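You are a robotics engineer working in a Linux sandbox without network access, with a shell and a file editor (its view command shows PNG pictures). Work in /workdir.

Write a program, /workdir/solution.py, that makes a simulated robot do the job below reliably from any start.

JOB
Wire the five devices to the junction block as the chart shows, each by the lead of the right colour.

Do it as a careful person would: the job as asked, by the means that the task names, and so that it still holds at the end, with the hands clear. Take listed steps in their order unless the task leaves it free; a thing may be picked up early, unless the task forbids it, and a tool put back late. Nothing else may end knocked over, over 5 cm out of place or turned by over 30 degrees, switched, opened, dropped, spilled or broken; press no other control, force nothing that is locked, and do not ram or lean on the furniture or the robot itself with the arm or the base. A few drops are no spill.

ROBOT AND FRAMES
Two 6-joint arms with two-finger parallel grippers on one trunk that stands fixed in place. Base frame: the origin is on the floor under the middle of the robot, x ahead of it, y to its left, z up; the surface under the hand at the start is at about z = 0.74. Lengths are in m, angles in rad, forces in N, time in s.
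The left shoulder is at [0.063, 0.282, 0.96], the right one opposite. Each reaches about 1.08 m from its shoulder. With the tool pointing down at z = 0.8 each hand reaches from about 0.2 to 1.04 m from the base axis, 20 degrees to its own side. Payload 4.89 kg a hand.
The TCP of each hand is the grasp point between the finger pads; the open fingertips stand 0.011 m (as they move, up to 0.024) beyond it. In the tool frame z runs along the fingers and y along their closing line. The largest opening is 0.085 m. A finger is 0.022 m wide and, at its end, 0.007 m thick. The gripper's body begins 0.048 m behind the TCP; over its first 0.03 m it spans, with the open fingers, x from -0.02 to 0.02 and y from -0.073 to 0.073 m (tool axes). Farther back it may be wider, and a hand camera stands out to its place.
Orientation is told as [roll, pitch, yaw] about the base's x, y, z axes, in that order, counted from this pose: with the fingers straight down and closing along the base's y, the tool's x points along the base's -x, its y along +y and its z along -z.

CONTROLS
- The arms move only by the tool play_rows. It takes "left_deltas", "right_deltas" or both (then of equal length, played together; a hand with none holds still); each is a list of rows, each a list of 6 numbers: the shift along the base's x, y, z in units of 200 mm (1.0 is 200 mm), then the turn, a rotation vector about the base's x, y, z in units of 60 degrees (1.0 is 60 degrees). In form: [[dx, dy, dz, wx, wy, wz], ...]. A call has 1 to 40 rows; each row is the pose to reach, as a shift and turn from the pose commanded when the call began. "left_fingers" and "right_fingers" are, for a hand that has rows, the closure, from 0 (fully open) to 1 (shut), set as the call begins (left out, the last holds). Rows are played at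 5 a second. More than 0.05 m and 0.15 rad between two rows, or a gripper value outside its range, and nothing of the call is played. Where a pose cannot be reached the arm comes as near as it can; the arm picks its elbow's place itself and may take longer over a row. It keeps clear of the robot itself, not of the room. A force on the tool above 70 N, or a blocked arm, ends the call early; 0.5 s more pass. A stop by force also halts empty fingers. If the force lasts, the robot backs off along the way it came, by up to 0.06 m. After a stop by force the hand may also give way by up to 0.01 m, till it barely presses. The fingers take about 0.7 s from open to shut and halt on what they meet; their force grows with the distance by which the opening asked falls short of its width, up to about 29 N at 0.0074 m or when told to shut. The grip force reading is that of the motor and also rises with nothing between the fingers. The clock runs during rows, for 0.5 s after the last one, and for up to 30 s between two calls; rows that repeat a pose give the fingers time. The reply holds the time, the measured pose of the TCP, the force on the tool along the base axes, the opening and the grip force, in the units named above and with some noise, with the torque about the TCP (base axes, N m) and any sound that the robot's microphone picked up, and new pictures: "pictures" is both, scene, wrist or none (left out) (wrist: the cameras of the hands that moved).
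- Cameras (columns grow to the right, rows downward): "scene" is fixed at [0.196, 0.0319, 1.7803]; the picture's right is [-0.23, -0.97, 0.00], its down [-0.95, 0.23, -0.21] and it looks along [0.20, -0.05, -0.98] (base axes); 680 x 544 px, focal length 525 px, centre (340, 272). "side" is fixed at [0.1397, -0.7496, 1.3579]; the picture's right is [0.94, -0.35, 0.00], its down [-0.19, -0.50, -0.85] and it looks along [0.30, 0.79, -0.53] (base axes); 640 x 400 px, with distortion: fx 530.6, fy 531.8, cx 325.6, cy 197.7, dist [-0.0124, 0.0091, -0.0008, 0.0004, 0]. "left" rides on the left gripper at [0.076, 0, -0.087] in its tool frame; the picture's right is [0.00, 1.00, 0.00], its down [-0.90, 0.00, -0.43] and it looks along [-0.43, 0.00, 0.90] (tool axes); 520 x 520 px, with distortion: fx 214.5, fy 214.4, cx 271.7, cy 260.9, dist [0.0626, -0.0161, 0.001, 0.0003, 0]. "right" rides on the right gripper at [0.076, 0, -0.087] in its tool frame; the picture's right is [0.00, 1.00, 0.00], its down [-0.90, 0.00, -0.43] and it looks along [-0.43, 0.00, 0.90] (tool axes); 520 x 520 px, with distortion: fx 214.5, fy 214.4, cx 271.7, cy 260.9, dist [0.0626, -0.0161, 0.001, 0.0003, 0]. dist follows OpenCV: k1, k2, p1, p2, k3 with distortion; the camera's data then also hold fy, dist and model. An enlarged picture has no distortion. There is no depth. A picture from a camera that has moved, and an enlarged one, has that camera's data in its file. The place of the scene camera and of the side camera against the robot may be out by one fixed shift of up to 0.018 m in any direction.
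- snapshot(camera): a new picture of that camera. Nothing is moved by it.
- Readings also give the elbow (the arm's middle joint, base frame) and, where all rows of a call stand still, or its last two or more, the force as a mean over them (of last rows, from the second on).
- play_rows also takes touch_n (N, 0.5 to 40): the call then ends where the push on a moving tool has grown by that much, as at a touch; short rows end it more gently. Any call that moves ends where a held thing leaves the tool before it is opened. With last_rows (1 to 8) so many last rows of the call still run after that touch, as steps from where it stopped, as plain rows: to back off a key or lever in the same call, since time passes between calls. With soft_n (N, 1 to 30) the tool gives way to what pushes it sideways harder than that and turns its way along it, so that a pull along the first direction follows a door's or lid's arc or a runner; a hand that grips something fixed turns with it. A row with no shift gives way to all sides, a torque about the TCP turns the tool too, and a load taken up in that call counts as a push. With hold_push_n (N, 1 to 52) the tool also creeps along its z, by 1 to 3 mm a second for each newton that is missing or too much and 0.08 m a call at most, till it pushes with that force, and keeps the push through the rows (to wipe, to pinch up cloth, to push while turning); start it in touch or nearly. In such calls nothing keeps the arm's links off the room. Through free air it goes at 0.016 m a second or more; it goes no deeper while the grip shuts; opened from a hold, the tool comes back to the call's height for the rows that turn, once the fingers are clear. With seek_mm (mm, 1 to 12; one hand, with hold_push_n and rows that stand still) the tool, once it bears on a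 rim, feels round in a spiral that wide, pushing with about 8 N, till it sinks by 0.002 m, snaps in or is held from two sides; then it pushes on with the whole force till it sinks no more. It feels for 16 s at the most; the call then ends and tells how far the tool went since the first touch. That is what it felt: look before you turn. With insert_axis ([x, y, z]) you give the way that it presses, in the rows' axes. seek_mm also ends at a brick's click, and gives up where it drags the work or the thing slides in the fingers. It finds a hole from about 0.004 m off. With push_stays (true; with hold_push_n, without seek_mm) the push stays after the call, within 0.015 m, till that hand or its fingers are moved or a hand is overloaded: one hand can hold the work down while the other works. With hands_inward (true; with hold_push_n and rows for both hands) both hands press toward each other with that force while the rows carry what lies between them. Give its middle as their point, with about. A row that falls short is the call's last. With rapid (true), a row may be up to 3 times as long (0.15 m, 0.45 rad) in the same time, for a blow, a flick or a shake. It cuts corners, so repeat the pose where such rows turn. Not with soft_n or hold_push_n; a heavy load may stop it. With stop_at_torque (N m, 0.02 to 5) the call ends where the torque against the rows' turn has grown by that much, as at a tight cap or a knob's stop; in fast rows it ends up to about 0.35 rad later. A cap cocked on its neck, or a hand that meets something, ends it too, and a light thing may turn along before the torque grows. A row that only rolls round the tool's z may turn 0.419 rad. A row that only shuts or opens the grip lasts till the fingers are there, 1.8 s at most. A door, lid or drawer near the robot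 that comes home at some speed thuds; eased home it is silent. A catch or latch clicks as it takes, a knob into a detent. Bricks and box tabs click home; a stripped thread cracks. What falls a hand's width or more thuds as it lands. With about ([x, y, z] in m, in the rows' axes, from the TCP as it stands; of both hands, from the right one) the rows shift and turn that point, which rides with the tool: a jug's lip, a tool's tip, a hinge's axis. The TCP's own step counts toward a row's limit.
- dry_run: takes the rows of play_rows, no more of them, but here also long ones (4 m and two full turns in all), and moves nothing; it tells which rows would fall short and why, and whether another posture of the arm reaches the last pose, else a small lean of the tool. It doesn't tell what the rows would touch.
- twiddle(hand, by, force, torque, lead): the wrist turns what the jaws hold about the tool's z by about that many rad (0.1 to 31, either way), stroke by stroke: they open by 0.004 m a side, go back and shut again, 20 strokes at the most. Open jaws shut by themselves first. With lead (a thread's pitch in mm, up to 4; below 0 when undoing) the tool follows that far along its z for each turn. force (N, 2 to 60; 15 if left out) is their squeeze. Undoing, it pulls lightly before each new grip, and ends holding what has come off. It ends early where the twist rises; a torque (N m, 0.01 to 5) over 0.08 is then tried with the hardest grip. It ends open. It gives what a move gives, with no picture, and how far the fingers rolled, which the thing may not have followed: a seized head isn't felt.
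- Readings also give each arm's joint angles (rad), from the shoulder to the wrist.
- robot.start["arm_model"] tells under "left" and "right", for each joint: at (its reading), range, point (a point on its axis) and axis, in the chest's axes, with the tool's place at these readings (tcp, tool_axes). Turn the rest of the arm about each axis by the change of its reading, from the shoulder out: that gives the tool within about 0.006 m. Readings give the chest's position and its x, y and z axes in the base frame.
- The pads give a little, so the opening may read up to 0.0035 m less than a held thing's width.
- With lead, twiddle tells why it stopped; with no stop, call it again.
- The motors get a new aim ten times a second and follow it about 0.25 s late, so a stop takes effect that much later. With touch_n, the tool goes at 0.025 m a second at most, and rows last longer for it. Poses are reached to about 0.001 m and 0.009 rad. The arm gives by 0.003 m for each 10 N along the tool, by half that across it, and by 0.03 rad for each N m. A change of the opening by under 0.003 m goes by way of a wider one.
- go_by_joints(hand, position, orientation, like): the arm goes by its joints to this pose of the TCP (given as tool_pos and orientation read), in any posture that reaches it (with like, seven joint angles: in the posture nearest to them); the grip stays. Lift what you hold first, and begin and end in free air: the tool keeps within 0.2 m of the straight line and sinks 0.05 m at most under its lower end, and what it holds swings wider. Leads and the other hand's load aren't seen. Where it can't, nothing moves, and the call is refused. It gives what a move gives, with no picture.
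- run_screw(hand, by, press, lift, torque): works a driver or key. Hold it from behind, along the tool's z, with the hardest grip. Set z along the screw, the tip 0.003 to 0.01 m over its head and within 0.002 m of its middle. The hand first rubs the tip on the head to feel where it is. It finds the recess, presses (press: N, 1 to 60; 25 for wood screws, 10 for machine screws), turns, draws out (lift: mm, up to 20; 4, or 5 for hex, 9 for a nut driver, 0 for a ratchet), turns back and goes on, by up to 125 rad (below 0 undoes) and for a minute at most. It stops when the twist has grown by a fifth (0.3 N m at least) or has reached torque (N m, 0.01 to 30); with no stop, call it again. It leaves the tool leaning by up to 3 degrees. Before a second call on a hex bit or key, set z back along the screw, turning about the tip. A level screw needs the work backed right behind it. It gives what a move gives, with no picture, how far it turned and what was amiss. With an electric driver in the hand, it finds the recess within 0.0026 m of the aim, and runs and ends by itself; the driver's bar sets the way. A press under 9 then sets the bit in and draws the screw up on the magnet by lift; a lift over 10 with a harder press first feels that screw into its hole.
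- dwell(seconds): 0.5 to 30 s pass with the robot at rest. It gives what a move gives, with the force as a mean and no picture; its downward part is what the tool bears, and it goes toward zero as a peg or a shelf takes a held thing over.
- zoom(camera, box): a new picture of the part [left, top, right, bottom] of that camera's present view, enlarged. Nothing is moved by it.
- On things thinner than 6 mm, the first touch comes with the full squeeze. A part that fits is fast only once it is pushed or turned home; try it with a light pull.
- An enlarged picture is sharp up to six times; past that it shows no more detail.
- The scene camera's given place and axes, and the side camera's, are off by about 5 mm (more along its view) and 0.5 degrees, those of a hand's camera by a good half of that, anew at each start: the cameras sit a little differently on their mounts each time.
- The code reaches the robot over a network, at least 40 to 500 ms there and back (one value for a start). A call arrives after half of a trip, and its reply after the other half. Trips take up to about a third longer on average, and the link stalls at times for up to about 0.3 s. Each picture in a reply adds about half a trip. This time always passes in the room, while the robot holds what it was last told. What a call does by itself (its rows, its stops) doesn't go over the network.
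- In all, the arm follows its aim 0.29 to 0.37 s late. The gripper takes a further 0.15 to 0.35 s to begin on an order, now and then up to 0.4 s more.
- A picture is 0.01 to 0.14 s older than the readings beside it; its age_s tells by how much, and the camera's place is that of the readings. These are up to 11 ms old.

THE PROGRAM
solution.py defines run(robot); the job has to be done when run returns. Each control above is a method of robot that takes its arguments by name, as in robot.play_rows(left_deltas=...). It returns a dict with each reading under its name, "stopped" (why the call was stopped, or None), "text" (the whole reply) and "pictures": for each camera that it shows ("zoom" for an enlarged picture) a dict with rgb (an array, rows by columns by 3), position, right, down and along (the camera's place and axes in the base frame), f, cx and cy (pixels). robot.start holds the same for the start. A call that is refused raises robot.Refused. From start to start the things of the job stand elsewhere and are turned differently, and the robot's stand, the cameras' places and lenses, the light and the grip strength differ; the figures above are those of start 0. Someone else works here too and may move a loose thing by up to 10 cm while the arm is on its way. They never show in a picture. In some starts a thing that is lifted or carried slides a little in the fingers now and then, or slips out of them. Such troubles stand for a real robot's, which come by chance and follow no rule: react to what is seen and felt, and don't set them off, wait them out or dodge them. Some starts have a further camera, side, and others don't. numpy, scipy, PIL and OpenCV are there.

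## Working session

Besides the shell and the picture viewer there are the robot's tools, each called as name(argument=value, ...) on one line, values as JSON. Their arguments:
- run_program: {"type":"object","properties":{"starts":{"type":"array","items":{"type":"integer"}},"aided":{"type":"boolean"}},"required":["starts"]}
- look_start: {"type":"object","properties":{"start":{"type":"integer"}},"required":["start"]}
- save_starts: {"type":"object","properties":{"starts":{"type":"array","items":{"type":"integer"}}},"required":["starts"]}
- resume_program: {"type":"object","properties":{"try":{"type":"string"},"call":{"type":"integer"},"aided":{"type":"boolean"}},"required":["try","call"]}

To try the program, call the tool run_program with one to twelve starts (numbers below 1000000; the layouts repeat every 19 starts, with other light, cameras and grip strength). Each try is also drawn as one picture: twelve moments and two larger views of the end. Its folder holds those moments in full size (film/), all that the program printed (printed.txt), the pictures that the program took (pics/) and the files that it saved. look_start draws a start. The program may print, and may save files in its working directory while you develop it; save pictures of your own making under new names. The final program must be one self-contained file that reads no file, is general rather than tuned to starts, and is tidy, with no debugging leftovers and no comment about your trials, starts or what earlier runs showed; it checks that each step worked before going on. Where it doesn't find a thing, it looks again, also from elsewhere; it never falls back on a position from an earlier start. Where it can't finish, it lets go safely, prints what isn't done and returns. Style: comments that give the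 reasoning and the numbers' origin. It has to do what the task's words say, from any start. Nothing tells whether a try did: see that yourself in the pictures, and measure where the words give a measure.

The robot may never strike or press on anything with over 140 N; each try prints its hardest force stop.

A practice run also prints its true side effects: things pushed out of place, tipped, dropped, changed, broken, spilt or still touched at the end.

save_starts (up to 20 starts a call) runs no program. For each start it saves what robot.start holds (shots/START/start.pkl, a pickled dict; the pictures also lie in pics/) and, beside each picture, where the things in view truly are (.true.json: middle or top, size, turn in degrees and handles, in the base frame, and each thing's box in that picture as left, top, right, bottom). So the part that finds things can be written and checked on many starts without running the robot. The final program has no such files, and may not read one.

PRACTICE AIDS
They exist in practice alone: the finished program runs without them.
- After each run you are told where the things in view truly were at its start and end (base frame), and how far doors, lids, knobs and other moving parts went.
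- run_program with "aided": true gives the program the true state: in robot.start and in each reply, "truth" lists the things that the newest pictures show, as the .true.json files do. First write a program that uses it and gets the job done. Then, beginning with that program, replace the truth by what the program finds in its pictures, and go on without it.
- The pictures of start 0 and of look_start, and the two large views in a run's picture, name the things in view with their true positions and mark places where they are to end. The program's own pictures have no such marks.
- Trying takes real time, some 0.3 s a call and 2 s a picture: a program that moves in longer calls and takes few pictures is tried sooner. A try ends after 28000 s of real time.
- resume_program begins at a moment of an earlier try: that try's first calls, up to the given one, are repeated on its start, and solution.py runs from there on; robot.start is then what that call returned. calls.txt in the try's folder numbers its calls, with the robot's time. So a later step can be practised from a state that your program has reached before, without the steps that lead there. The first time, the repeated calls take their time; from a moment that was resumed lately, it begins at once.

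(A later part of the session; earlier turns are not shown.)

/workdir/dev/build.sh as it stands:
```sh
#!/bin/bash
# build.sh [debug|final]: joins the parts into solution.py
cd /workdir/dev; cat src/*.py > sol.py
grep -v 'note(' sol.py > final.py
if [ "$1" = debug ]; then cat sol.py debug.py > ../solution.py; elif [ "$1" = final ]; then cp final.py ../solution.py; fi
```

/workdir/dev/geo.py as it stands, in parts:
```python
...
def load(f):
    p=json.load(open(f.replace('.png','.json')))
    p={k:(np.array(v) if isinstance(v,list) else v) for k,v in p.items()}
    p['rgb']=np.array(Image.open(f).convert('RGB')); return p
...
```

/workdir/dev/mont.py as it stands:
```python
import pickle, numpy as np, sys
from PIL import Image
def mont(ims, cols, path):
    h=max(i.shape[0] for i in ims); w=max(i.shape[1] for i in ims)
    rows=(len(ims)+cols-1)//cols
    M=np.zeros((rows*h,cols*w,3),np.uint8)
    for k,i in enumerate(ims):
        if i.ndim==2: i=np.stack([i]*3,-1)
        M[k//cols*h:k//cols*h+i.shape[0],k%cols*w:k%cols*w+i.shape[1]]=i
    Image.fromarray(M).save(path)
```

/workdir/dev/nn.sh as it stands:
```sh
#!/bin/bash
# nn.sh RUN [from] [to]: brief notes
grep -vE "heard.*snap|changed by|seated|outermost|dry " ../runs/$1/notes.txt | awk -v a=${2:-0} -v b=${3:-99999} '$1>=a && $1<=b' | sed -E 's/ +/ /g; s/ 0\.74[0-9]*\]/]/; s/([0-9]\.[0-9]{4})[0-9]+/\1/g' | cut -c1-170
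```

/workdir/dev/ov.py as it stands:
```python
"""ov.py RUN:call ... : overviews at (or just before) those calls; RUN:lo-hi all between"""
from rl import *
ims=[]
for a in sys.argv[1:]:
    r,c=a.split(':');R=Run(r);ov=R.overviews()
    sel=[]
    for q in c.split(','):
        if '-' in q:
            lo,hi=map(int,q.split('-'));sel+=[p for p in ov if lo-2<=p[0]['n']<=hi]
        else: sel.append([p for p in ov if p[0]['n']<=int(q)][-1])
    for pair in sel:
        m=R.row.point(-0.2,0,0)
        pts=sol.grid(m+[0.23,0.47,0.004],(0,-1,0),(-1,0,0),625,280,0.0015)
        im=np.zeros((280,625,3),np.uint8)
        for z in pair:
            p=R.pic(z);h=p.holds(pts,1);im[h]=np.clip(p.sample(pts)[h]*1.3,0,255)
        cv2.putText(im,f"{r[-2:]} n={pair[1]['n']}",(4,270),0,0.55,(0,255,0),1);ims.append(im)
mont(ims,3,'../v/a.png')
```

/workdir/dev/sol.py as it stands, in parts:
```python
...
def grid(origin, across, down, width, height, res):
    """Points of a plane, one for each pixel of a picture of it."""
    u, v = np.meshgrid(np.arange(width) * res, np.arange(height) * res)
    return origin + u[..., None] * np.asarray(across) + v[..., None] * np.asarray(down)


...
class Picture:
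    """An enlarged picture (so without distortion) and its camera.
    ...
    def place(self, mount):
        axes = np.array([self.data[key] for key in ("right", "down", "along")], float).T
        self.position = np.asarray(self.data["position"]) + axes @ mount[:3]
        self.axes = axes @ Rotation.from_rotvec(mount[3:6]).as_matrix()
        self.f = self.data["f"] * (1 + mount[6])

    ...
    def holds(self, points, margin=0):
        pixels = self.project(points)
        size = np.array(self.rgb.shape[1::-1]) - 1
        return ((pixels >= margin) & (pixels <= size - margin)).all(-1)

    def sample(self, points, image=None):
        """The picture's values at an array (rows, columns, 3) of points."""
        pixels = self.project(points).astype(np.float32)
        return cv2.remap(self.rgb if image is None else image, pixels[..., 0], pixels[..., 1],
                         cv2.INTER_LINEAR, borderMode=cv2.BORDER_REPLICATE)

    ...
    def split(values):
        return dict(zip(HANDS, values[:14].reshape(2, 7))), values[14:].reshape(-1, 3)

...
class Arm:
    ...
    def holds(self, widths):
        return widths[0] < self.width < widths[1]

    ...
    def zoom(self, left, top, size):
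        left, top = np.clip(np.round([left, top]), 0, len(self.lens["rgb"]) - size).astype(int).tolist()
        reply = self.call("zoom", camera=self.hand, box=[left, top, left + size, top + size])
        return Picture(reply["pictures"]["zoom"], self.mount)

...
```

```bash
cd /workdir/dev; ./nn.sh 022_start88 0 520 | cut -c1-150
```

```text
 21 row [0.6094 0.3605 0.78 ] [0.6093 0.0729 0.7802] [ 0.6092 -0.3094 0.7803] 0.0001
 24 chart [(array([0, 1, 2, 3, 4]), np.float64(0.59)), (array([0, 1, 2, 3, 4]), np.float64(0.54)), (array([1, 4, 6, 2, 5]), np.float64(0.2))]
 27 edge -0.3469
 30 ROUND 0 green 1 clock 50.4
 30 green plug [0.4406 0.1994] -0.89 score 1.59 room 0.045 crowding 0.0 covered 0
 30 lay out 0.2 [ 0.4422 -0.2445] [ 0.3272 -0.0225 0.7424]
 33 green plug [0.4421 0.2002] -0.9 score 1.6 room 0.045 crowding 0.0 covered 0
 37 take high 0.0004 width 0.0135
 42 to 5 held [ 0.1529 0.5642 -0.4429] 0.069 0.82
 42 lean 0.35
 44 pushed 0.0135 [-1.5 -0.1 -1. ] [ 0.0008 -0.0003 0.0005] {'snap'}
 51 ROUND 1 green 1 clock 132.8
 51 green plug [ 0.4228 -0.2122] -1.12 score 1.55 room 0.045 crowding 0.16 covered 0
 54 green plug [ 0.4234 -0.2115] -1.13 score 1.58 room 0.045 crowding 0.17 covered 0
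 58 take high 0.0019 width 0.0138
 61 to 11 held [0.5134 0.7451 2.7007] -0.104 0.75
 61 lean 0.52
 63 pushed 0.0138 [-2. -0.2 -0.8] [ 0.0019 -0.0007 0.0004] {'snap'}
 70 ROUND 2 yellow 1 clock 176.9
 70 yellow plug [0.5 0.1349] -1.82 score 1.45 room 0.03 crowding 0.0 covered 0
 70 lay out 0.2 [0.4424 0.3555] [0.3268 0.1338 0.7424]
 74 yellow plug [0.5013 0.1359] -1.81 score 1.6 room 0.029 crowding 0.0 covered 0
 79 take high 0.0013 width 0.0138
 84 to 4 held [0.5411 0.6363 0.6567] 0.04 0.83
 84 lean 0.42
 86 pushed 0.0138 [-0.9 -0.9 -0.8] [-0.0002 -0.0001 -0.0003] {'snap'}
 93 ROUND 3 yellow 1 clock 272.8
 100 no pinch
 100 lay out 0.2 [0.4424 0.3555] [0.3268 0.1338 0.7424]
 102 anew 4 True
 107 take high 0.0006 width 0.014
 107 heard 108 pop
 113 to 4 held [1.4997 0.3964 0.878 ] 0.034 0.89
 113 lean 0.42
 115 pushed 0.014 [-1.8 -1.4 -1.2] [-0.0004 -0.0003 -0.0008] {'snap'}
 122 ROUND 4 yellow 2 clock 368.3
 129 no pinch
 129 lay out 0.2 [0.4424 0.3555] [0.3268 0.1338 0.7424]
 131 anew 4 True
 136 take high 0.0004 width 0.0141
 136 heard 137 pop
 142 to 4 held [0.1257 0.288 0.2326] -0.103 0.93
 142 lean 0.52
 144 pushed 0.0141 [-2.9 -0.9 0.4] [ 0.0016 -0.0004 -0.0001] {'snap'}
 152 ROUND 5 yellow 3 clock 465.9
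 159 no pinch
 159 lay out 0.2 [0.4424 0.3555] [0.3268 0.1338 0.7424]
 161 anew 4 True
 166 take high 0.0011 width 0.014
 166 heard 167 pop
 172 to 4 held [ 0.5002 0.4889 -0.3016] -0.027 0.9
 172 lean 0.42
 174 pushed 0.014 [ 0.3 -0.9 -1.8] [-0.0007 -0. -0.0002] {'snap'}
 181 ROUND 6 yellow 4 clock 561.7
 188 no pinch
 188 lay out 0.2 [0.4424 0.3555] [0.3268 0.1338 0.7424]
 190 anew 4 True
 195 take high 0.0 width 0.014
 195 heard 196 pop
 201 to 4 held [ 0.0447 0.2404 -0.0664] -0.049 0.92
 201 lean 0.42
 203 pushed 0.014 [ 0.4 -2.2 -0.5] [ 0.0015 -0.0005 0.0002] {'snap'}
 210 ROUND 7 yellow 5 clock 658.2
 217 no pinch
 217 lay out 0.2 [0.4424 0.3555] [0.3268 0.1338 0.7424]
 219 anew 4 True
 224 take high -0.0004 width 0.0141
 224 heard 225 pop
 230 to 4 held [0.0264 0.1472 0.2967] -0.027 0.91
 230 lean 0.42
 232 pushed 0.0141 [-0.6 -1.4 -2. ] [ 0.0006 -0.0003 0.0002] {'snap'}
 239 ROUND 8 yellow 6 clock 754.9
 246 no pinch
 246 lay out 0.2 [0.4424 0.3555] [0.3268 0.1338 0.7424]
 248 anew 4 True
 253 take high -0.0001 width 0.0141
 253 heard 254 pop
 259 to 4 held [1.9174 0.679 0.8609] -0.035 0.85
 259 lean 0.42
 261 pushed 0.0141 [ 0. 0. -1.5] [-0.0006 -0.0006 -0.0002] {'snap'}
 268 ROUND 9 yellow 7 clock 852.1
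 275 no pinch
 275 lay out 0.2 [0.4424 0.3555] [0.3268 0.1338 0.7424]
 277 anew 4 True
 282 take high -0.0008 width 0.0139
 282 heard 283 pop
 288 to 4 held [1.4575 0.4053 1.5582] -0.107 0.85
 288 lean 0.53
 290 pushed 0.0139 [-1.2 -0.2 -2.5] [ 0.0021 -0.0003 -0.0004] {'snap'}
 297 ROUND 10 yellow 8 clock 949.3
 304 no pinch
 304 lay out 0.2 [0.4424 0.3555] [0.3268 0.1338 0.7424]
 306 anew 4 True
 311 take high 0.0003 width 0.0139
 311 heard 312 pop
 317 to 4 held [0.4782 0.2026 0.5041] -0.02 0.9
 317 lean 0.42
 319 pushed 0.0139 [-0.4 0.1 -1.2] [ 0.0004 -0.0004 -0.0003] {'snap'}
 326 ROUND 11 yellow 9 clock 1046.7
 333 no pinch
 333 lay out 0.2 [0.4424 0.3555] [0.3268 0.1338 0.7424]
 335 anew 4 True
 340 take high -0.0015 width 0.0141
 340 heard 341 pop
 346 to 4 held [2.0506 0.1872 1.886 ] -0.048 0.85
 346 lean 0.42
 348 pushed 0.0141 [-0.5 -0.3 -1.7] [-0.0007 -0.0003 -0.0005] {'snap'}
 355 ROUND 12 white 1 clock 1142.7
 355 white plug [ 0.4767 -0.1275] 0.74 score 1.03 room 0.045 crowding 0.45 covered 6
 355 white plug [ 0.5035 -0.1472] 0.81 score 1.03 room 0.029 crowding 0.21 covered 1
 355 lay out 0.2 [ 0.5023 -0.0195] [ 0.3399 -0.2097 0.7424]
 359 white plug [ 0.5027 -0.1492] 0.77 score 1.22 room 0.029 crowding 0.24 covered 3
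 360 shift [8.0, 0.0, 0.12, 0.07, 0.0, 0.032, 0.0] 0.24 [ 0.4321 -0.1673 0.766 0.6517] -> [ 0.4427 -0.1043 0.772 0.6517] top 0.815
 362 close 0.045 0.0 [-0.0012 0.0016 0. ]
 366 take high 0.0 width 0.0035
 372 ROUND 13 white 2 clock 1186.8
 372 white plug [ 0.4926 -0.1034] -0.22 score 0.99 room 0.045 crowding 0.33 covered 6
 372 white plug [ 0.5206 -0.1324] 0.61 score 1.36 room 0.031 crowding 0.6 covered 0
 372 lay out 0.2 [ 0.3673 -0.0195] [ 0.323 -0.2655 0.7424]
 375 white plug [ 0.5208 -0.1337] 0.58 score 1.44 room 0.03 crowding 0.33 covered 0
 380 take high 0.0006 width 0.0141
 384 to 12 held [2.2558 0.7552 2.1044] -0.043 0.81
 384 lean 0.46
 386 pushed 0.0138 [-1.5 0.5 -0.4] [-0.0005 -0.0002 0.0009] {'snap'}
 393 ROUND 14 red 1 clock 1261.1
 393 red plug [ 0.5127 -0.0614] 0.25 score 1.55 room 0.045 crowding 0.0 covered 0
 393 lay out 0.2 [0.4424 0.2055] [ 0.3304 -0.0181 0.7424]
 398 red plug [ 0.5134 -0.0622] 0.23 score 1.59 room 0.045 crowding 0.0 covered 0
 402 take high -0.0007 width 0.014
 407 to 9 held [-0.8018 0.2279 -1.7226] 0.055 0.9
 407 lean 0.37
 409 pushed 0.014 [-0.9 -0.3 -1.1] [-0.0002 -0.0006 0.0005] {'snap'}
 416 ROUND 15 red 1 clock 1344.2
 416 red plug [0.4176 0.1931] 1.22 score 1.55 room 0.045 crowding 0.0 covered 0
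 419 red plug [0.4186 0.1935] 1.22 score 1.6 room 0.045 crowding 0.0 covered 0
 423 take high -0.0006 width 0.0137
 426 to 2 held [ 0.2005 0.0167 -0.7624] 0.035 0.82
 426 lean 0.42
 428 pushed 0.0137 [ 0.5 -0.2 0.7] [ 0.0015 -0.0006 -0.0001] {'snap'}
 435 ROUND 16 white 1 clock 1386.6
 435 white plug [0.4722 0.0255] 1.34 score 1.55 room 0.043 crowding 0.25 covered 0
 438 white plug [0.4719 0.0247] 1.26 score 1.57 room 0.045 crowding 0.26 covered 0
 442 take high 0.0026 width 0.0139
 445 to 8 held [1.4039 0.2851 2.6215] -0.193 0.87
 445 lean 0.61
 447 pushed 0.0139 [-0.2 -0.7 -0.5] [ 0.0037 -0.0006 -0.0003] {'snap'}
 454 ROUND 17 blue 1 clock 1430.2
 454 blue plug [ 0.4644 -0.0381] 1.07 score 1.11 room 0.045 crowding 0.86 covered 3
 455 shift [5.0, 0.0, 0.12, 0.043, 0.0, 0.049, 0.25] 0.21 [ 0.4443 -0.0782 0.766 1.0684] -> [ 0.4328 -0.0034 0.772 1.3184] top 0.803
 457 close 0.045 0.0 [-0. 0. 0.]
 461 take high 0.0004 width 0.0038
 467 ROUND 18 blue 2 clock 1464.6
 467 blue plug [0.4429 0.04] 1.31 score 1.57 room 0.045 crowding 0.0 covered 0
 467 lay out 0.2 [ 0.3523 -0.0195] [0.3229 0.2288 0.7424]
 470 blue plug [0.4436 0.0395] 1.28 score 1.6 room 0.045 crowding 0.0 covered 0
 474 take high 0.0001 width 0.0142
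 479 to 1 held [1.8065 0.2787 1.8207] 0.018 0.85
 479 lean 0.42
 481 pushed 0.0142 [ 0.8 -0.4 1.6] [-0.006 -0.0003 0.0008] set()
 481 stopped 482 stopped in row 5 (left hand): it sank and bears again, or is held from two sides; the comm
 482 sought 0.0142 [-1.2 -0.7 0. ] [0.0018 0.0009 0.0057] set()
 483 lay down [0.5024 0.2655]
 489 ROUND 19 blue 3 clock 1563.2
 489 blue plug [0.4947 0.2794] 0.62 score 1.5 room 0.045 crowding 0.0 covered 0
 492 blue plug [0.4947 0.2787] 0.56 score 1.6 room 0.045 crowding 0.0 covered 0
 496 take high -0.0001 width 0.0144
 499 to 1 held [0.5264 0.562 0.8446] 0.191 0.87
 499 no room
 499 lay down [0.5024 0.2355]
 505 ROUND 20 blue 4 clock 1597.8
 505 blue plug [0.5017 0.2388] 0.32 score 1.53 room 0.041 crowding 0.0 covered 0
 509 blue plug [0.5019 0.2381] 0.2 score 1.6 room 0.045 crowding 0.0 covered 0
 513 take high 0.0016 width 0.014
 516 to 1 held [0.7746 0.6561 0.6555] 0.177 0.86
 516 lean 0.34
 518 pushed 0.0135 [-0.3 -0.7 1.4] [ 0.001 -0.0004 -0.0003] {'snap'}
```

```bash
cd /workdir/dev; cat > t_tru.py <<'E'
"""t_tru.py RUN colour lo hi: truth of that lead at each call"""
import pickle,sys,numpy as np
L=pickle.load(open(f'../runs/{sys.argv[1]}/log.pkl','rb'))['log']
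c=sys.argv[2];lo,hi=int(sys.argv[3]),int(sys.argv[4])
for n,name,kw,e in L[lo-1:hi]:
    if name!='play_rows': continue
    h='left' if 'left_deltas' in kw else 'right'
    ps=[(t['centre'],t['tilt'],t['yaw']) for t in e.get('truth',[]) if t['name']==c+' plug']
    ld=[t['corners'] for t in e.get('truth',[]) if t['name']==c+' lead']
    print(n,h[0],np.round(e[h+'_tool_pos'],3),np.round(e[h+'_orientation'][2],2),'F',e[h+'_wrist_force'],e[h+'_grip_width'],e['clock'],ps, ld if len(sys.argv)>5 else '')
E
python3 t_tru.py 022_start88 yellow 70 120; python3 ov.py 022_start88:30,51,70,93,122,152,355,372,393
```

```text
71 r [ 0.331 -0.499  1.12 ] 0.0 F [-0.8, 0.4, -0.9] 0.085 183.4 [([0.501, 0.131, 0.747], 91, 113.0), ([0.543, 0.12, 0.747], 91, 28.0)] 
73 l [0.481 0.06  0.946] -1.82 F [0.2, -0.1, 0.0] 0.0853 187.9 [([0.501, 0.131, 0.747], 91, 113.0), ([0.543, 0.12, 0.747], 91, 28.0)] 
75 l [0.481 0.06  0.946] -1.82 F [1.1, -0.2, 0.8] 0.0254 191.1 [([0.501, 0.131, 0.747], 91, 113.0), ([0.543, 0.12, 0.747], 91, 28.0)] 
76 l [0.503 0.144 0.818] -1.82 F [0.7, -0.1, 0.0] 0.0254 193.4 [([0.501, 0.131, 0.747], 91, 113.0), ([0.543, 0.12, 0.747], 91, 28.0)] 
77 l [0.503 0.143 0.788] -1.82 F [-0.5, 0.3, -0.6] 0.0254 194.6 [([0.501, 0.131, 0.747], 91, 113.0), ([0.543, 0.12, 0.747], 91, 28.0)] 
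78 l [0.503 0.142 0.768] -1.81 F [-0.2, -0.2, 1.0] 0.0254 197.9 [([0.501, 0.131, 0.747], 91, 113.0), ([0.543, 0.12, 0.747], 91, 28.0)] 
79 l [0.503 0.142 0.768] -1.81 F [-0.5, -0.2, -0.5] 0.0138 200.3 [([0.5, 0.131, 0.747], 91, 20.0), ([0.543, 0.12, 0.747], 91, 35.0)] 
80 l [0.485 0.043 1.321] -0.01 F [0.8, -0.5, -1.0] 0.0138 230.6 [([0.496, 0.043, 1.3], 90, 115.0), ([0.398, 0.104, 0.817], 8, 166.0)] 
81 l [0.505 0.356 1.323] 0.0 F [0.1, 0.6, -0.9] 0.0138 244.0 [([0.517, 0.356, 1.302], 91, 126.0), ([0.444, 0.38, 0.813], 10, 166.0)] 
82 l [0.465 0.099 0.911] 0.0 F [0.7, 0.1, -0.3] 0.0138 252.3 [([0.476, 0.099, 0.89], 91, 116.0), ([0.43, 0.432, 0.747], 90, 148.0)] 
83 l [0.524 0.074 0.832] 0.0 F [-0.1, 0.5, -0.2] 0.0138 254.9 [([0.535, 0.074, 0.811], 91, 130.0), ([0.246, 0.151, 0.498], 4, 89.0)] 
85 l [0.566 0.073 0.802] 0.0 F [-0.5, 0.2, 0.3] 0.0138 257.5 [([0.577, 0.073, 0.781], 91, 130.0), ([0.22, 0.034, 0.55], 31, 118.0)] 
86 l [0.584 0.073 0.801] -0.0 F [-0.9, -0.9, -0.8] 0.0138 263.3 [([0.595, 0.073, 0.78], 91, 115.0), ([0.233, 0.133, 0.559], 4, 111.0)] 
87 l [0.584 0.073 0.801] -0.0 F [0.5, -0.4, -0.7] 0.0224 265.7 [([0.595, 0.073, 0.78], 90, 105.0), ([0.23, 0.106, 0.556], 10, 113.0)] 
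88 l [0.56  0.073 0.856] -0.0 F [1.2, 0.2, 0.0] 0.0224 267.0 [([0.595, 0.073, 0.78], 90, 105.0), ([0.228, 0.106, 0.556], 10, 113.0)] 
89 l [0.539 0.073 0.93 ] -0.0 F [0.3, -0.5, 0.6] 0.0224 269.0 [([0.595, 0.073, 0.78], 90, 104.0), ([0.227, 0.108, 0.556], 10, 113.0)] 
91 l [ 0.44 -0.01  1.08] 0.0 F [-0.5, 0.6, 0.2] 0.0853 272.8 [([0.595, 0.073, 0.78], 90, 104.0), ([0.227, 0.108, 0.556], 10, 113.0)] 
94 l [0.439 0.289 1.08 ] 0.0 F [0.2, -0.1, -0.1] 0.0853 277.9 [([0.595, 0.073, 0.78], 90, 104.0), ([0.227, 0.108, 0.556], 10, 113.0)] 
97 l [0.331 0.499 1.12 ] 0.0 F [-1.2, 0.5, -0.5] 0.0853 281.5 [([0.595, 0.073, 0.78], 90, 104.0), ([0.227, 0.108, 0.556], 10, 113.0)] 
98 r [ 0.442 -0.309  1.08 ] -0.0 F [0.7, -0.7, 0.2] 0.085 284.3 [([0.595, 0.073, 0.78], 90, 104.0), ([0.227, 0.108, 0.556], 10, 113.0)] 
101 r [ 0.33  -0.501  1.121] 0.0 F [0.1, 0.6, -0.5] 0.085 288.0 [([0.595, 0.073, 0.78], 90, 104.0), ([0.227, 0.108, 0.556], 10, 113.0)] 
103 l [0.331 0.499 1.121] 0.0 F [-0.1, -0.1, -0.2] 0.0219 291.1 [([0.595, 0.073, 0.78], 90, 104.0), ([0.227, 0.108, 0.556], 10, 113.0)] 
104 l [0.584 0.074 0.85 ] -0.0 F [-0.3, -0.1, -1.2] 0.0224 295.5 [([0.595, 0.073, 0.78], 90, 104.0), ([0.227, 0.108, 0.556], 10, 113.0)] 
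105 l [0.583 0.074 0.822] -0.0 F [0.5, -0.1, 0.2] 0.0224 296.6 [([0.595, 0.073, 0.78], 90, 104.0), ([0.227, 0.108, 0.556], 10, 113.0)] 
106 l [0.583 0.073 0.801] 0.0 F [-0.8, 0.7, 0.2] 0.0224 300.0 [([0.595, 0.073, 0.78], 90, 104.0), ([0.227, 0.108, 0.556], 10, 113.0)] 
107 l [0.583 0.073 0.801] 0.0 F [-0.9, -2.1, -0.2] 0.014 302.3 [([0.595, 0.073, 0.78], 90, 96.0), ([0.227, 0.108, 0.556], 10, 113.0)] 
108 l [0.559 0.074 0.8  ] 0.0 F [-0.2, 0.4, 0.2] 0.014 305.9 [([0.571, 0.074, 0.78], 91, 115.0), ([0.24, 0.108, 0.548], 10, 94.0)] 
109 l [0.497 0.261 1.322] 0.0 F [0.4, -0.9, -0.6] 0.014 335.8 [([0.509, 0.261, 1.301], 91, 126.0), ([0.489, 0.267, 0.812], 17, 163.0)] 
110 l [0.506 0.355 1.322] 0.0 F [-0.3, 0.6, -0.3] 0.014 340.6 [([0.518, 0.355, 1.302], 91, 130.0), ([0.488, 0.368, 0.812], 16, 163.0)] 
111 l [0.464 0.099 0.911] -0.0 F [0.2, 0.0, 0.1] 0.014 348.9 [([0.476, 0.099, 0.891], 91, 165.0), ([0.292, 0.053, 0.491], 31, 74.0)] 
112 l [0.523 0.073 0.83 ] 0.0 F [-0.3, 0.2, -0.1] 0.014 351.5 [([0.535, 0.073, 0.811], 91, -134.0), ([0.265, 0.17, 0.501], 4, 90.0)] 
114 l [0.566 0.072 0.8  ] -0.0 F [-0.4, -0.1, -0.1] 0.014 354.1 [([0.577, 0.072, 0.781], 91, -162.0), ([0.221, 0.094, 0.541], 15, 114.0)] 
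115 l [0.583 0.073 0.799] 0.0 F [-1.8, -1.4, -1.2] 0.014 359.7 [([0.595, 0.073, 0.78], 89, -1.0), ([0.228, 0.115, 0.556], 8, 113.0)] 
116 l [0.583 0.073 0.799] -0.0 F [0.1, -0.2, 0.3] 0.0224 362.1 [([0.595, 0.073, 0.78], 89, -25.0), ([0.227, 0.112, 0.556], 10, 114.0)] 
117 l [0.56  0.072 0.855] -0.0 F [0.1, 0.3, -0.2] 0.0224 363.4 [([0.595, 0.073, 0.78], 89, -25.0), ([0.227, 0.112, 0.556], 10, 114.0)] 
118 l [0.54  0.074 0.93 ] -0.0 F [0.8, -0.1, 0.9] 0.0224 365.4 [([0.595, 0.073, 0.78], 89, -25.0), ([0.227, 0.112, 0.556], 10, 114.0)] 
120 l [ 0.441 -0.011  1.08 ] 0.0 F [0.3, -0.1, 0.1] 0.0852 368.3 [([0.595, 0.073, 0.78], 89, -25.0), ([0.227, 0.112, 0.556], 10, 114.0)] 
```

View /workdir/v/a.png

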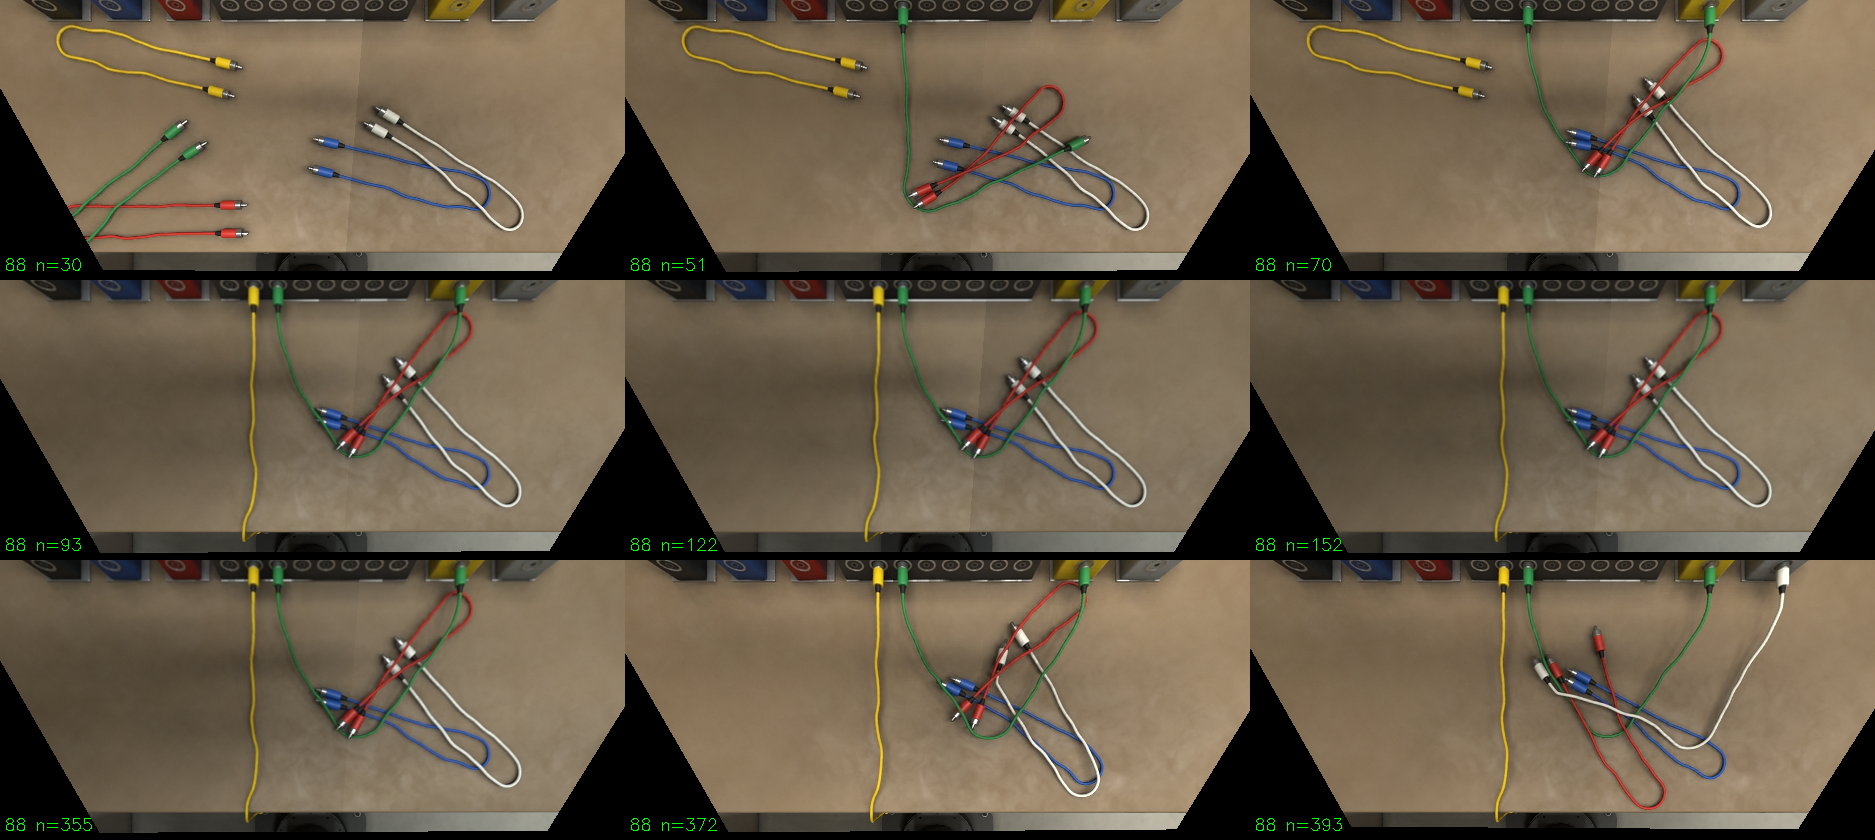

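```bash
cd /workdir/dev; cat > t_lay.py <<'E'
"""second plug through each laying"""
import pickle,sys,glob,numpy as np
np.set_printoptions(precision=3,suppress=True,linewidth=220)
for d in sorted(sum([glob.glob(f'../runs/{a}') for a in sys.argv[1:]],[])):
    L=[e for e in pickle.load(open(d+'/log.pkl','rb'))['log'] if e[1]=='play_rows']
    cnt=0
    for i,(n,name,kw,e) in enumerate(L):
        h='left' if 'left_deltas' in kw else 'right'
        if e[h+'_tool_pos'][2]>1.28 and i+4<len(L) and L[i+1][3][h+'_tool_pos'][2]<1.2 and e[h+'_grip_width']<0.02:
            P=[t for t in e['truth'] if t['name'].endswith('plug')]
            top=max(P,key=lambda t:t['centre'][2]);c=top['name']
            out=[]
            for j in range(i,i+6):
                if j>=len(L):break
                ps=[t for t in L[j][3]['truth'] if t['name']==c]
                tool=np.array(L[j][3][h+'_tool_pos'])
                if len(ps)<2: out.append(None);continue
                o=max(ps,key=lambda t:np.linalg.norm(t['centre']-tool));out.append(o)
            hang=np.array(out[0]['centre'])-top['centre'] if out[0] else None
            spot=np.array(top['centre'])[:2]-[0.07,0]
            anchor=np.array(L[min(i+4,len(L)-1)][3][h+'_tool_pos'])[:2]
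            s=np.sign(spot[1]-anchor[1])
            print(d[-2:],n,c[:-5].ljust(6),'spot',spot-anchor,'hang',hang,out[0] and out[0]['tilt'],'|',*[(np.round((np.array(o['centre'])-[*spot,0.747])*[100,100*s,100]).astype(int) if o else None) for o in (out[1],out[2],out[-1])])
            cnt+=1
            if cnt>9:break
E
python3 t_lay.py '020_*' '022_*'
```

```text
76 55 yellow spot [-0.138  0.298] hang [-0.074  0.    -0.486] 8 | [-2 -1  0] [-2 -2  0] [-1 -3  0]
76 96 blue   spot [-0.103 -0.289] hang [-0.074 -0.007 -0.478] 2 | [-3 -2  0] [-3 -1  0] [ 1 -4  0]
76 138 white  spot [-0.135 -0.29 ] hang [-0.074 -0.008 -0.485] 2 | [-2 -2  0] [-2 -1  0] [-4  2  0]
76 181 green  spot [-0.195 -0.301] hang [-0.076 -0.004 -0.485] 2 | [-1 -4  0] [-1 -4  0] [-1 -4  0]
76 221 red    spot [-0.076  0.266] hang [-0.073  0.013 -0.488] 2 | [-2 -1  0] [-2 -2  0] [-2 -1  0]
77 76 yellow spot [-0.111  0.296] hang [-0.072  0.006 -0.487] 2 | [-2 -2  0] [-2 -3  0] [-2 -2  0]
77 130 white  spot [-0.182 -0.291] hang [-0.072 -0.006 -0.483] 2 | [-1 -1  0] [-1 -1  0] [-4  1  0]
77 170 green  spot [-0.232 -0.284] hang [-0.084 -0.011 -0.484] 4 | [ 2 -3  0] [ 2 -2  0] [-3 -1  0]
77 210 red    spot [-0.078 -0.305] hang [-0.073 -0.005 -0.487] 3 | [-2 -2  0] [-2 -2  0] [-2 -2  0]
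77 274 blue   spot [-0.128  0.215] hang [-0.073 -0.004 -0.43 ] 3 | [-3 -6  0] [-3 -6  0] [-3 -6  0]
78 38 red    spot [-0.139 -0.291] hang [-0.134 -0.012 -0.483] 5 | [-3  7  0] [-3  8  0] [-3  7  0]
78 92 white  spot [-0.095 -0.29 ] hang [-0.072 -0.008 -0.485] 2 | [-2 -2  0] [-2 -2  0] [-2 -2  0]
78 134 yellow spot [-0.142  0.281] hang [-0.073  0.013 -0.488] 2 | [-1 -1  0] [-1 -1  0] [-1 -1  0]
78 174 blue   spot [-0.097  0.291] hang [-0.06  -0.017 -0.482] 4 | [ 0 -4  0] [ 0 -4  0] [ 0 -4  0]
78 230 green  spot [-0.082 -0.283] hang [-0.046 -0.038 -0.488] 9 | [-3  2  0] [-3  2  0] [-3  4  0]
79 41 yellow spot [-0.138  0.298] hang [-0.072  0.007 -0.487] 2 | [-2 -2  0] [-2 -2  0] [-2 -2  0]
79 109 white  spot [-0.121  0.289] hang [-0.075  0.007 -0.484] 3 | [-1 -2  0] [-1 -2  0] [-2 -2  0]
79 181 green  spot [-0.078 -0.284] hang [-0.086 -0.001 -0.484] 2 | [0 2 0] [0 2 0] [0 2 0]
79 235 red    spot [-0.14  -0.261] hang [-0.065  0.002 -0.488] 4 | [-2 -2  0] [-2 -2  0] [-2 -2  0]
79 291 blue   spot [-0.082  0.291] hang [-0.058  0.03  -0.487] 5 | [-2  3  0] [-2  4  0] [-3  6  0]
80 41 blue   spot [-0.228  0.323] hang [-0.071  0.005 -0.481] 3 | [ 8 10  0] [ 8 10  0] [ 7 10  0]
80 117 red    spot [-0.231  0.295] hang [-0.072  0.005 -0.489] 2 | [ 0 -2  0] [-1 -1  0] [-4  2  0]
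80 177 white  spot [-0.139 -0.29 ] hang [-0.073 -0.007 -0.487] 4 | [-1 -3  0] [-2 -2  0] [-12   0   0]
80 219 yellow spot [-0.077 -0.29 ] hang [-0.094 -0.035 -0.484] 6 | [-1  2  0] [-1  2  0] [-1  2  0]
80 259 green  spot [-0.088  0.281] hang [-0.074  0.006 -0.486] 3 | [-2 -1  0] [-2 -1  0] [-2 -1  0]
81 54 white  spot [-0.164 -0.291] hang [-0.071 -0.009 -0.486] 2 | [ 0 -3  0] [ 0 -3  0] [ 0 -3  0]
81 95 green  spot [-0.078 -0.284] hang [-0.085 -0.023 -0.479] 5 | [-2 -1  0] [-2 -1  0] [-3 -1  0]
81 135 yellow spot [-0.049 -0.285] hang [-0.072 -0.001 -0.492] 2 | [-1  0  0] [-1  0  0] [-1  0  0]
81 201 blue   spot [-0.087  0.217] hang [-0.072  0.003 -0.468] 3 | [-2 -3  0] [-2 -3  0] [-1 -3  0]
81 241 red    spot [-0.137 -0.246] hang [-0.071 -0.011 -0.49 ] 2 | [-2 -1  0] [-2 -1  0] [-3  0  0]
82 38 red    spot [-0.106 -0.29 ] hang [-0.068 -0.001 -0.486] 3 | [-1 -2  0] [-1 -1  0] [-1  0  0]
82 80 white  spot [-0.103 -0.291] hang [-0.07  -0.01  -0.484] 3 | [-2 -2  0] [-1 -2  0] [-2 -2  0]
82 122 yellow spot [-0.136  0.296] hang [-0.063  0.022 -0.486] 7 | [-1 -1  0] [-1 -1  0] [-1 -1  0]
82 178 green  spot [-0.077 -0.284] hang [-0.074 -0.004 -0.484] 2 | [1 1 0] [1 1 0] [1 1 0]
82 233 blue   spot [-0.108  0.294] hang [-0.06   0.023 -0.48 ] 5 | [-1 -1  0] [-1 -1  0] [-1 -1  0]
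83 41 yellow spot [-0.11   0.298] hang [-0.072  0.007 -0.488] 3 | [-2 -1  0] [-2 -1  0] [-3 -1  0]
83 83 white  spot [-0.176  0.289] hang [-0.056 -0.003 -0.486] 5 | [-1 -3  0] [-1 -3  0] [-1 -3  0]
83 125 blue   spot [-0.071  0.29 ] hang [-0.068  0.015 -0.481] 3 | [0 0 0] [ 0 -1  0] [0 0 0]
83 168 green  spot [-0.195 -0.299] hang [-0.08  -0.011 -0.49 ] 13 | [-2  3  0] [-1  3  0] [-1  3  0]
83 213 red    spot [-0.078  0.279] hang [-0.074  0.006 -0.489] 2 | [-2 -1  0] [-2 -1  0] [-3 -1  0]
84 53 white  spot [-0.137 -0.29 ] hang [-0.074 -0.005 -0.484] 11 | [ 0 -3  0] [ 1 -3  0] [ 0 -2  0]
84 95 yellow spot [-0.156  0.297] hang [-0.071  0.017 -0.495] 1 | [-1 -2  0] [-2 -1  0] [-3  0  0]
84 135 green  spot [-0.14   0.279] hang [-0.056  0.045 -0.483] 6 | [-2 -1  0] [-2 -1  0] [-2  0  0]
84 191 blue   spot [-0.106  0.292] hang [-0.081  0.041 -0.479] 5 | [-1  0  0] [-1  1  0] [-1  1  0]
84 231 red    spot [-0.074  0.283] hang [-0.074 -0.005 -0.48 ] 18 | [-1 -4  0] [-1 -5  0] [ 0 -4  0]
85 39 red    spot [-0.077 -0.29 ] hang [-0.072 -0.005 -0.487] 2 | [-2 -2  0] [-2 -2  0] [-2 -2  0]
85 85 yellow spot [-0.138  0.297] hang [-0.073  0.015 -0.485] 3 | [-1 -2  0] [-1 -2  0] [-2 -1  0]
85 126 white  spot [-0.18 -0.29] hang [-0.074 -0.018 -0.487] 5 | [-2 13  0] [7 9 0] [6 9 0]
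85 167 green  spot [-0.08  -0.285] hang [-0.072  0.014 -0.491] 6 | [-3  0  0] [-3  0  0] [-3  1  0]
85 220 blue   spot [-0.089  0.29 ] hang [-0.075  0.006 -0.481] 2 | [-1 -3  0] [-1 -3  0] [-1 -2  0]
86 39 white  spot [-0.133 -0.289] hang [-0.051 -0.005 -0.486] 5 | [-2 -1  0] [-2 -1  0] [-1 -1  0]
86 61 blue   spot [-0.164 -0.29 ] hang [-0.05  -0.018 -0.475] 4 | [-1 -1  0] [-1 -1  0] [-1  0  0]
86 124 yellow spot [-0.138  0.282] hang [-0.069  0.017 -0.49 ] 3 | [-1 -1  0] [-1 -1  0] [-7  3  0]
86 164 green  spot [-0.194 -0.3  ] hang [-0.083 -0.008 -0.484] 1 | [-3 -2  0] [-1 -2  0] [-1  0  0]
86 219 red    spot [-0.076 -0.305] hang [-0.073  0.004 -0.488] 2 | [4 2 0] [4 3 0] [3 3 0]
87 42 yellow spot [-0.133  0.296] hang [-0.073  0.003 -0.486] 2 | [-2 -1  0] [-2 -1  0] [-1  2  0]
87 84 white  spot [-0.072  0.291] hang [-0.073  0.003 -0.485] 2 | [-1 -2  0] [-1 -2  0] [-2  0  0]
87 126 red    spot [-0.118  0.299] hang [-0.072  0.011 -0.489] 2 | [-2 -3  0] [-2 -3  0] [-2 -3  0]
87 181 green  spot [-0.075 -0.284] hang [-0.081 -0.013 -0.482] 3 | [-3  0  0] [-3  0  0] [-2  0  0]
87 235 blue   spot [-0.104  0.291] hang [-0.069  0.011 -0.48 ] 3 | [-2 -2  0] [-1 -2  0] [-2 -1  0]
88 39 green  spot [-0.141 -0.286] hang [-0.099 -0.001 -0.487] 2 | [-2 -3  0] [-2 -3  0] [-2 -3  0]
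88 81 yellow spot [-0.137  0.283] hang [-0.073  0.024 -0.489] 10 | [-2  8  0] [-20 -20 -25] [-22 -25 -19]
88 110 yellow spot [-0.135  0.282] hang [-0.03   0.013 -0.49 ] 16 | [-16 -30 -26] [-18 -18 -25] [-22 -24 -19]
88 139 yellow spot [-0.138  0.281] hang [-0.071  0.01  -0.487] 11 | [0 6 0] [-19 -29 -25] [-22 -26 -19]
88 169 yellow spot [-0.137  0.284] hang [-0.12   0.02  -0.483] 4 | [-11  14   0] [-17  14   0] [-22 -19 -18]
88 198 yellow spot [-0.14   0.283] hang [-0.067  0.021 -0.488] 10 | [-17 -33 -25] [-18 -21 -25] [-22 -25 -19]
88 227 yellow spot [-0.138  0.283] hang [-0.069  0.009 -0.489] 10 | [-4 11  0] [-18 -31 -24] [-22 -24 -19]
88 256 yellow spot [-0.136  0.283] hang [-0.068  0.014 -0.489] 10 | [-12 -23 -24] [-19 -24 -25] [-22 -25 -19]
88 285 yellow spot [-0.135  0.282] hang [-0.069  0.021 -0.486] 10 | [-1 13  0] [-20 -10 -20] [-22 -23 -19]
88 314 yellow spot [-0.138  0.283] hang [-0.069  0.009 -0.489] 11 | [-15 -29 -25] [-15 -21 -25] [-22 -25 -19]
95 62 yellow spot [-0.136  0.283] hang [-0.073  0.001 -0.488] 9 | [-7  1  0] [-7  1  0] [-7  0  0]
95 104 blue   spot [-0.203  0.307] hang [-0.074 -0.009 -0.477] 2 | [-3 -3  0] [-3 -3  0] [-2 -3  0]
95 146 white  spot [-0.142 -0.291] hang [-0.073 -0.007 -0.485] 2 | [-1 -2  0] [-1 -1  0] [-4  1  0]
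95 188 green  spot [-0.198 -0.299] hang [-0.061 -0.032 -0.484] 6 | [ 0 -1  0] [ 0 -1  0] [-1  0  0]
95 253 red    spot [-0.078  0.283] hang [-0.072  0.018 -0.489] 8 | [-1  0  0] [-1 -1  0] [-1 -1  0]
```

```bash
cd /workdir/dev; cat mkexp.py; cat x.py | head -40; grep -c anew ../runs/0{17,18,19,20}_*/notes.txt; sed -n 78,84p ../runs/022_start88/calls.txt; python3 t_tru.py 022_start88 yellow 80 86 c | cut -c1-400; python3 t_tru.py 022_start88 yellow 167 172 c | cut -c1-400
```

```text
"""mkexp.py RUN HAND FILLED_DICT body.py : solution.py that resumes with the run's row and mounts"""
import sys,pickle,glob,subprocess,json
run,hand,filled,body=sys.argv[1:5]
d=pickle.load(open(f'../runs/{run}/log.pkl','rb'))
lens={h:{k:v for k,v in json.load(open(f'../runs/{run}/pics/000_{h}.json')).items() if k in('f','cx','cy')} for h in('left','right')}
subprocess.run(['./build.sh'])
s=open('sol.py').read()+f'''

def run(robot):
    robot.start=dict(robot.start);robot.start["pictures"]={{h:dict(v,rgb=np.zeros((520,520,3))) for h,v in {lens}.items()}}
    job=Job(robot);job.row=row=Row(np.array({d['sockets'].tolist()}),3);row.filled={filled}
    for a in job.arms: a.mount=np.array({ {h:m.tolist() for h,m in d['mounts'].items()} }[a.hand])
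    job.arm=arm=job.arms[HANDS.index("{hand}")]
    job.wiring={{c:sorted((dv,row.ports[p-1])) for dv,c,p in zip(row.devices,("yellow","blue","red","green","white"),(2,5,7,3,6))}}
'''+''.join('    '+l for l in open(body))+open('debug.py').read()
open('../solution.py','w').write(s)
from rl import *
ims=[]
for name,i in (('015_start50',11),('015_start43',11),('015_start47',11),('015_start47',13),('015_start47',10),('015_start43',10)):
    R=Run(name);p=R.pic(R.z[i])
    grey=np.ascontiguousarray(p.rgb[::-1,::-1]).mean(-1)
    grey = cv2.GaussianBlur(grey, (0, 0), 0.7)
    paper = cv2.morphologyEx(grey, cv2.MORPH_CLOSE, sol.disc(4))
    for share in (0.86,):
        m=np.uint8(grey>share*paper);im=np.dstack([m*255]*3)
        L=[]
        for o in cv2.findContours(m, cv2.RETR_LIST, cv2.CHAIN_APPROX_NONE)[0]:
            a=cv2.contourArea(o,oriented=True);points=o[:,0]
            corners = points[[np.argmax(points @ way) for way in ((-1, -1), (1, -1), (1, 1), (-1, 1))]]
            w,h=np.ptp(corners,axis=0)
            if 700<-a<9000: L.append((int(-a),round(-a/(cv2.contourArea(corners)+1),2),round(w/h,1)));cv2.polylines(im,[corners],True,(255,0,0),1)
        print(name,i,[tuple(map(float,l)) for l in L]);ims.append(im)
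mont(ims,3,'../v/a.png')
../runs/017_start57/notes.txt:0
../runs/017_start58/notes.txt:0
../runs/017_start59/notes.txt:0
../runs/017_start60/notes.txt:0
../runs/017_start61/notes.txt:0
../runs/017_start63/notes.txt:0
../runs/017_start65/notes.txt:0
../runs/017_start68/notes.txt:0
../runs/017_start69/notes.txt:0
../runs/017_start70/notes.txt:0
../runs/017_start72/notes.txt:0
../runs/017_start75/notes.txt:0
../runs/018_start58/notes.txt:0
../runs/018_start59/notes.txt:0
../runs/019_start57/notes.txt:4
../runs/019_start59/notes.txt:2
../runs/019_start61/notes.txt:2
../runs/019_start68/notes.txt:4
../runs/020_start76/notes.txt:0
../runs/020_start77/notes.txt:0
../runs/020_start78/notes.txt:0
../runs/020_start79/notes.txt:0
../runs/020_start80/notes.txt:0
../runs/020_start81/notes.txt:0
../runs/020_start82/notes.txt:0
../runs/020_start83/notes.txt:0
../runs/020_start84/notes.txt:0
../runs/020_start85/notes.txt:0
../runs/020_start86/notes.txt:0
../runs/020_start87/notes.txt:0
78 197.9 s play_rows
79 200.3 s play_rows
80 230.6 s play_rows
81 244.0 s play_rows
82 252.3 s play_rows
83 254.9 s play_rows
84 255.1 s zoom
80 l [0.485 0.043 1.321] -0.01 F [0.8, -0.5, -1.0] 0.0138 230.6 [([0.496, 0.043, 1.3], 90, 115.0), ([0.398, 0.104, 0.817], 8, 166.0)] [[[0.393, 0.098, 0.882], [0.474, 0.044, 1.3], [0.474, 0.044, 1.3], [0.396, 0.103, 0.839]]]
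81 l [0.505 0.356 1.323] 0.0 F [0.1, 0.6, -0.9] 0.0138 244.0 [([0.517, 0.356, 1.302], 91, 126.0), ([0.444, 0.38, 0.813], 10, 166.0)] [[[0.435, 0.38, 0.877], [0.439, 0.337, 1.079], [0.494, 0.357, 1.302], [0.494, 0.357, 1.302]]]
82 l [0.465 0.099 0.911] 0.0 F [0.7, 0.1, -0.3] 0.0138 252.3 [([0.476, 0.099, 0.89], 91, 116.0), ([0.43, 0.432, 0.747], 90, 148.0)] [[[0.418, 0.413, 0.747], [0.333, 0.127, 0.824], [0.454, 0.099, 0.889], [0.418, 0.413, 0.747]]]
83 l [0.524 0.074 0.832] 0.0 F [-0.1, 0.5, -0.2] 0.0138 254.9 [([0.535, 0.074, 0.811], 91, 130.0), ([0.246, 0.151, 0.498], 4, 89.0)] [[[0.256, 0.098, 0.737], [0.512, 0.074, 0.81], [0.512, 0.074, 0.81], [0.247, 0.15, 0.521]]]
85 l [0.566 0.073 0.802] 0.0 F [-0.5, 0.2, 0.3] 0.0138 257.5 [([0.577, 0.073, 0.781], 91, 130.0), ([0.22, 0.034, 0.55], 31, 118.0)] [[[0.235, 0.086, 0.7], [0.22, 0.046, 0.57], [0.554, 0.073, 0.78], [0.554, 0.073, 0.78]]]
86 l [0.584 0.073 0.801] -0.0 F [-0.9, -0.9, -0.8] 0.0138 263.3 [([0.595, 0.073, 0.78], 91, 115.0), ([0.233, 0.133, 0.559], 4, 111.0)] [[[0.243, 0.106, 0.715], [0.572, 0.073, 0.78], [0.572, 0.073, 0.78], [0.231, 0.133, 0.619]]]
167 l [0.558 0.072 0.802] 0.0 F [0.0, 0.7, 0.8] 0.014 499.0 [([0.571, 0.072, 0.781], 88, 22.0), ([0.24, 0.104, 0.547], 10, 95.0)] [[[0.246, 0.099, 0.707], [0.548, 0.073, 0.782], [0.548, 0.073, 0.782], [0.241, 0.113, 0.612]]]
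168 l [0.497 0.262 1.322] 0.0 F [-0.2, -0.2, -0.1] 0.014 529.0 [([0.509, 0.262, 1.301], 88, 21.0), ([0.389, 0.275, 0.818], 4, 170.0)] [[[0.412, 0.239, 1.067], [0.486, 0.262, 1.302], [0.486, 0.262, 1.302], [0.387, 0.275, 0.878]]]
169 l [0.504 0.357 1.324] 0.0 F [-0.2, 0.0, -1.1] 0.014 533.7 [([0.516, 0.357, 1.303], 88, 16.0), ([0.396, 0.377, 0.82], 4, 170.0)] [[[0.42, 0.337, 1.069], [0.493, 0.357, 1.304], [0.493, 0.357, 1.304], [0.395, 0.377, 0.843]]]
170 l [0.466 0.098 0.911] 0.0 F [-0.2, -0.4, -0.6] 0.014 542.1 [([0.478, 0.098, 0.89], 88, 26.0), ([0.334, 0.501, 0.747], 91, -178.0)] [[[0.335, 0.478, 0.747], [0.419, 0.104, 0.876], [0.455, 0.098, 0.891], [0.335, 0.478, 0.747]]]
171 l [0.524 0.072 0.829] -0.0 F [-1.0, -0.8, -0.3] 0.014 544.6 [([0.536, 0.073, 0.809], 88, 21.0), ([0.279, 0.498, 0.747], 91, -170.0)] [[[0.282, 0.475, 0.747], [0.492, 0.074, 0.807], [0.513, 0.073, 0.809], [0.282, 0.475, 0.747]]]
```

```bash
cd /workdir/dev; cat > ovu.py <<'E'
"""ovu.py RUN:lo-hi : plans of the overview pictures of a run without log (picture numbers); cx of the row given"""
from geo import *
import sol,sys
ims=[]
for a in sys.argv[1:]:
    r,c=a.split(':');lo,hi,*st=map(int,c.split('-'))
    fs=sorted(glob.glob(f'../runs/{r}/pics/*zoom.json'),key=lambda f:int(f.split('/')[-1].split('_')[0]))
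    J=[(int(f.split('/')[-1].split('_')[0]),f,json.load(open(f))) for f in fs]
    pairs=[(a,b) for a,b in zip(J,J[1:]) if a[2]['position']==b[2]['position'] or np.allclose(a[2]['position'],b[2]['position'],atol=5e-4) if abs(a[2]['f']-b[2]['f'])<9 and abs(a[2]['position'][2]-1.16)<0.03 and abs(a[2]['position'][1])<0.15 and lo<=a[0]<=hi]
    for pair in pairs[::st[0] if st else 1]:
        m=np.array([pair[0][2]['position'][0]+0.055,pair[0][2]['position'][1],0.74])
        pts=sol.grid(m+[0.23,0.47,0.004],(0,-1,0),(-1,0,0),625,280,0.0015)
        im=np.zeros((280,625,3),np.uint8)
        for z in pair:
            p=sol.Picture(load(z[1].replace('.json','.png')));h=p.holds(pts,1);im[h]=np.clip(p.sample(pts)[h]*1.3,0,255)
        cv2.putText(im,f"{r[-2:]} p={pair[1][0]}",(4,270),0,0.55,(0,255,0),1);ims.append(im)
print(len(ims))
mont(ims[:18],3,'../v/a.png')
E
python3 ovu.py 021_start88:35-330 021_start95:200-300
```

```text
22
```

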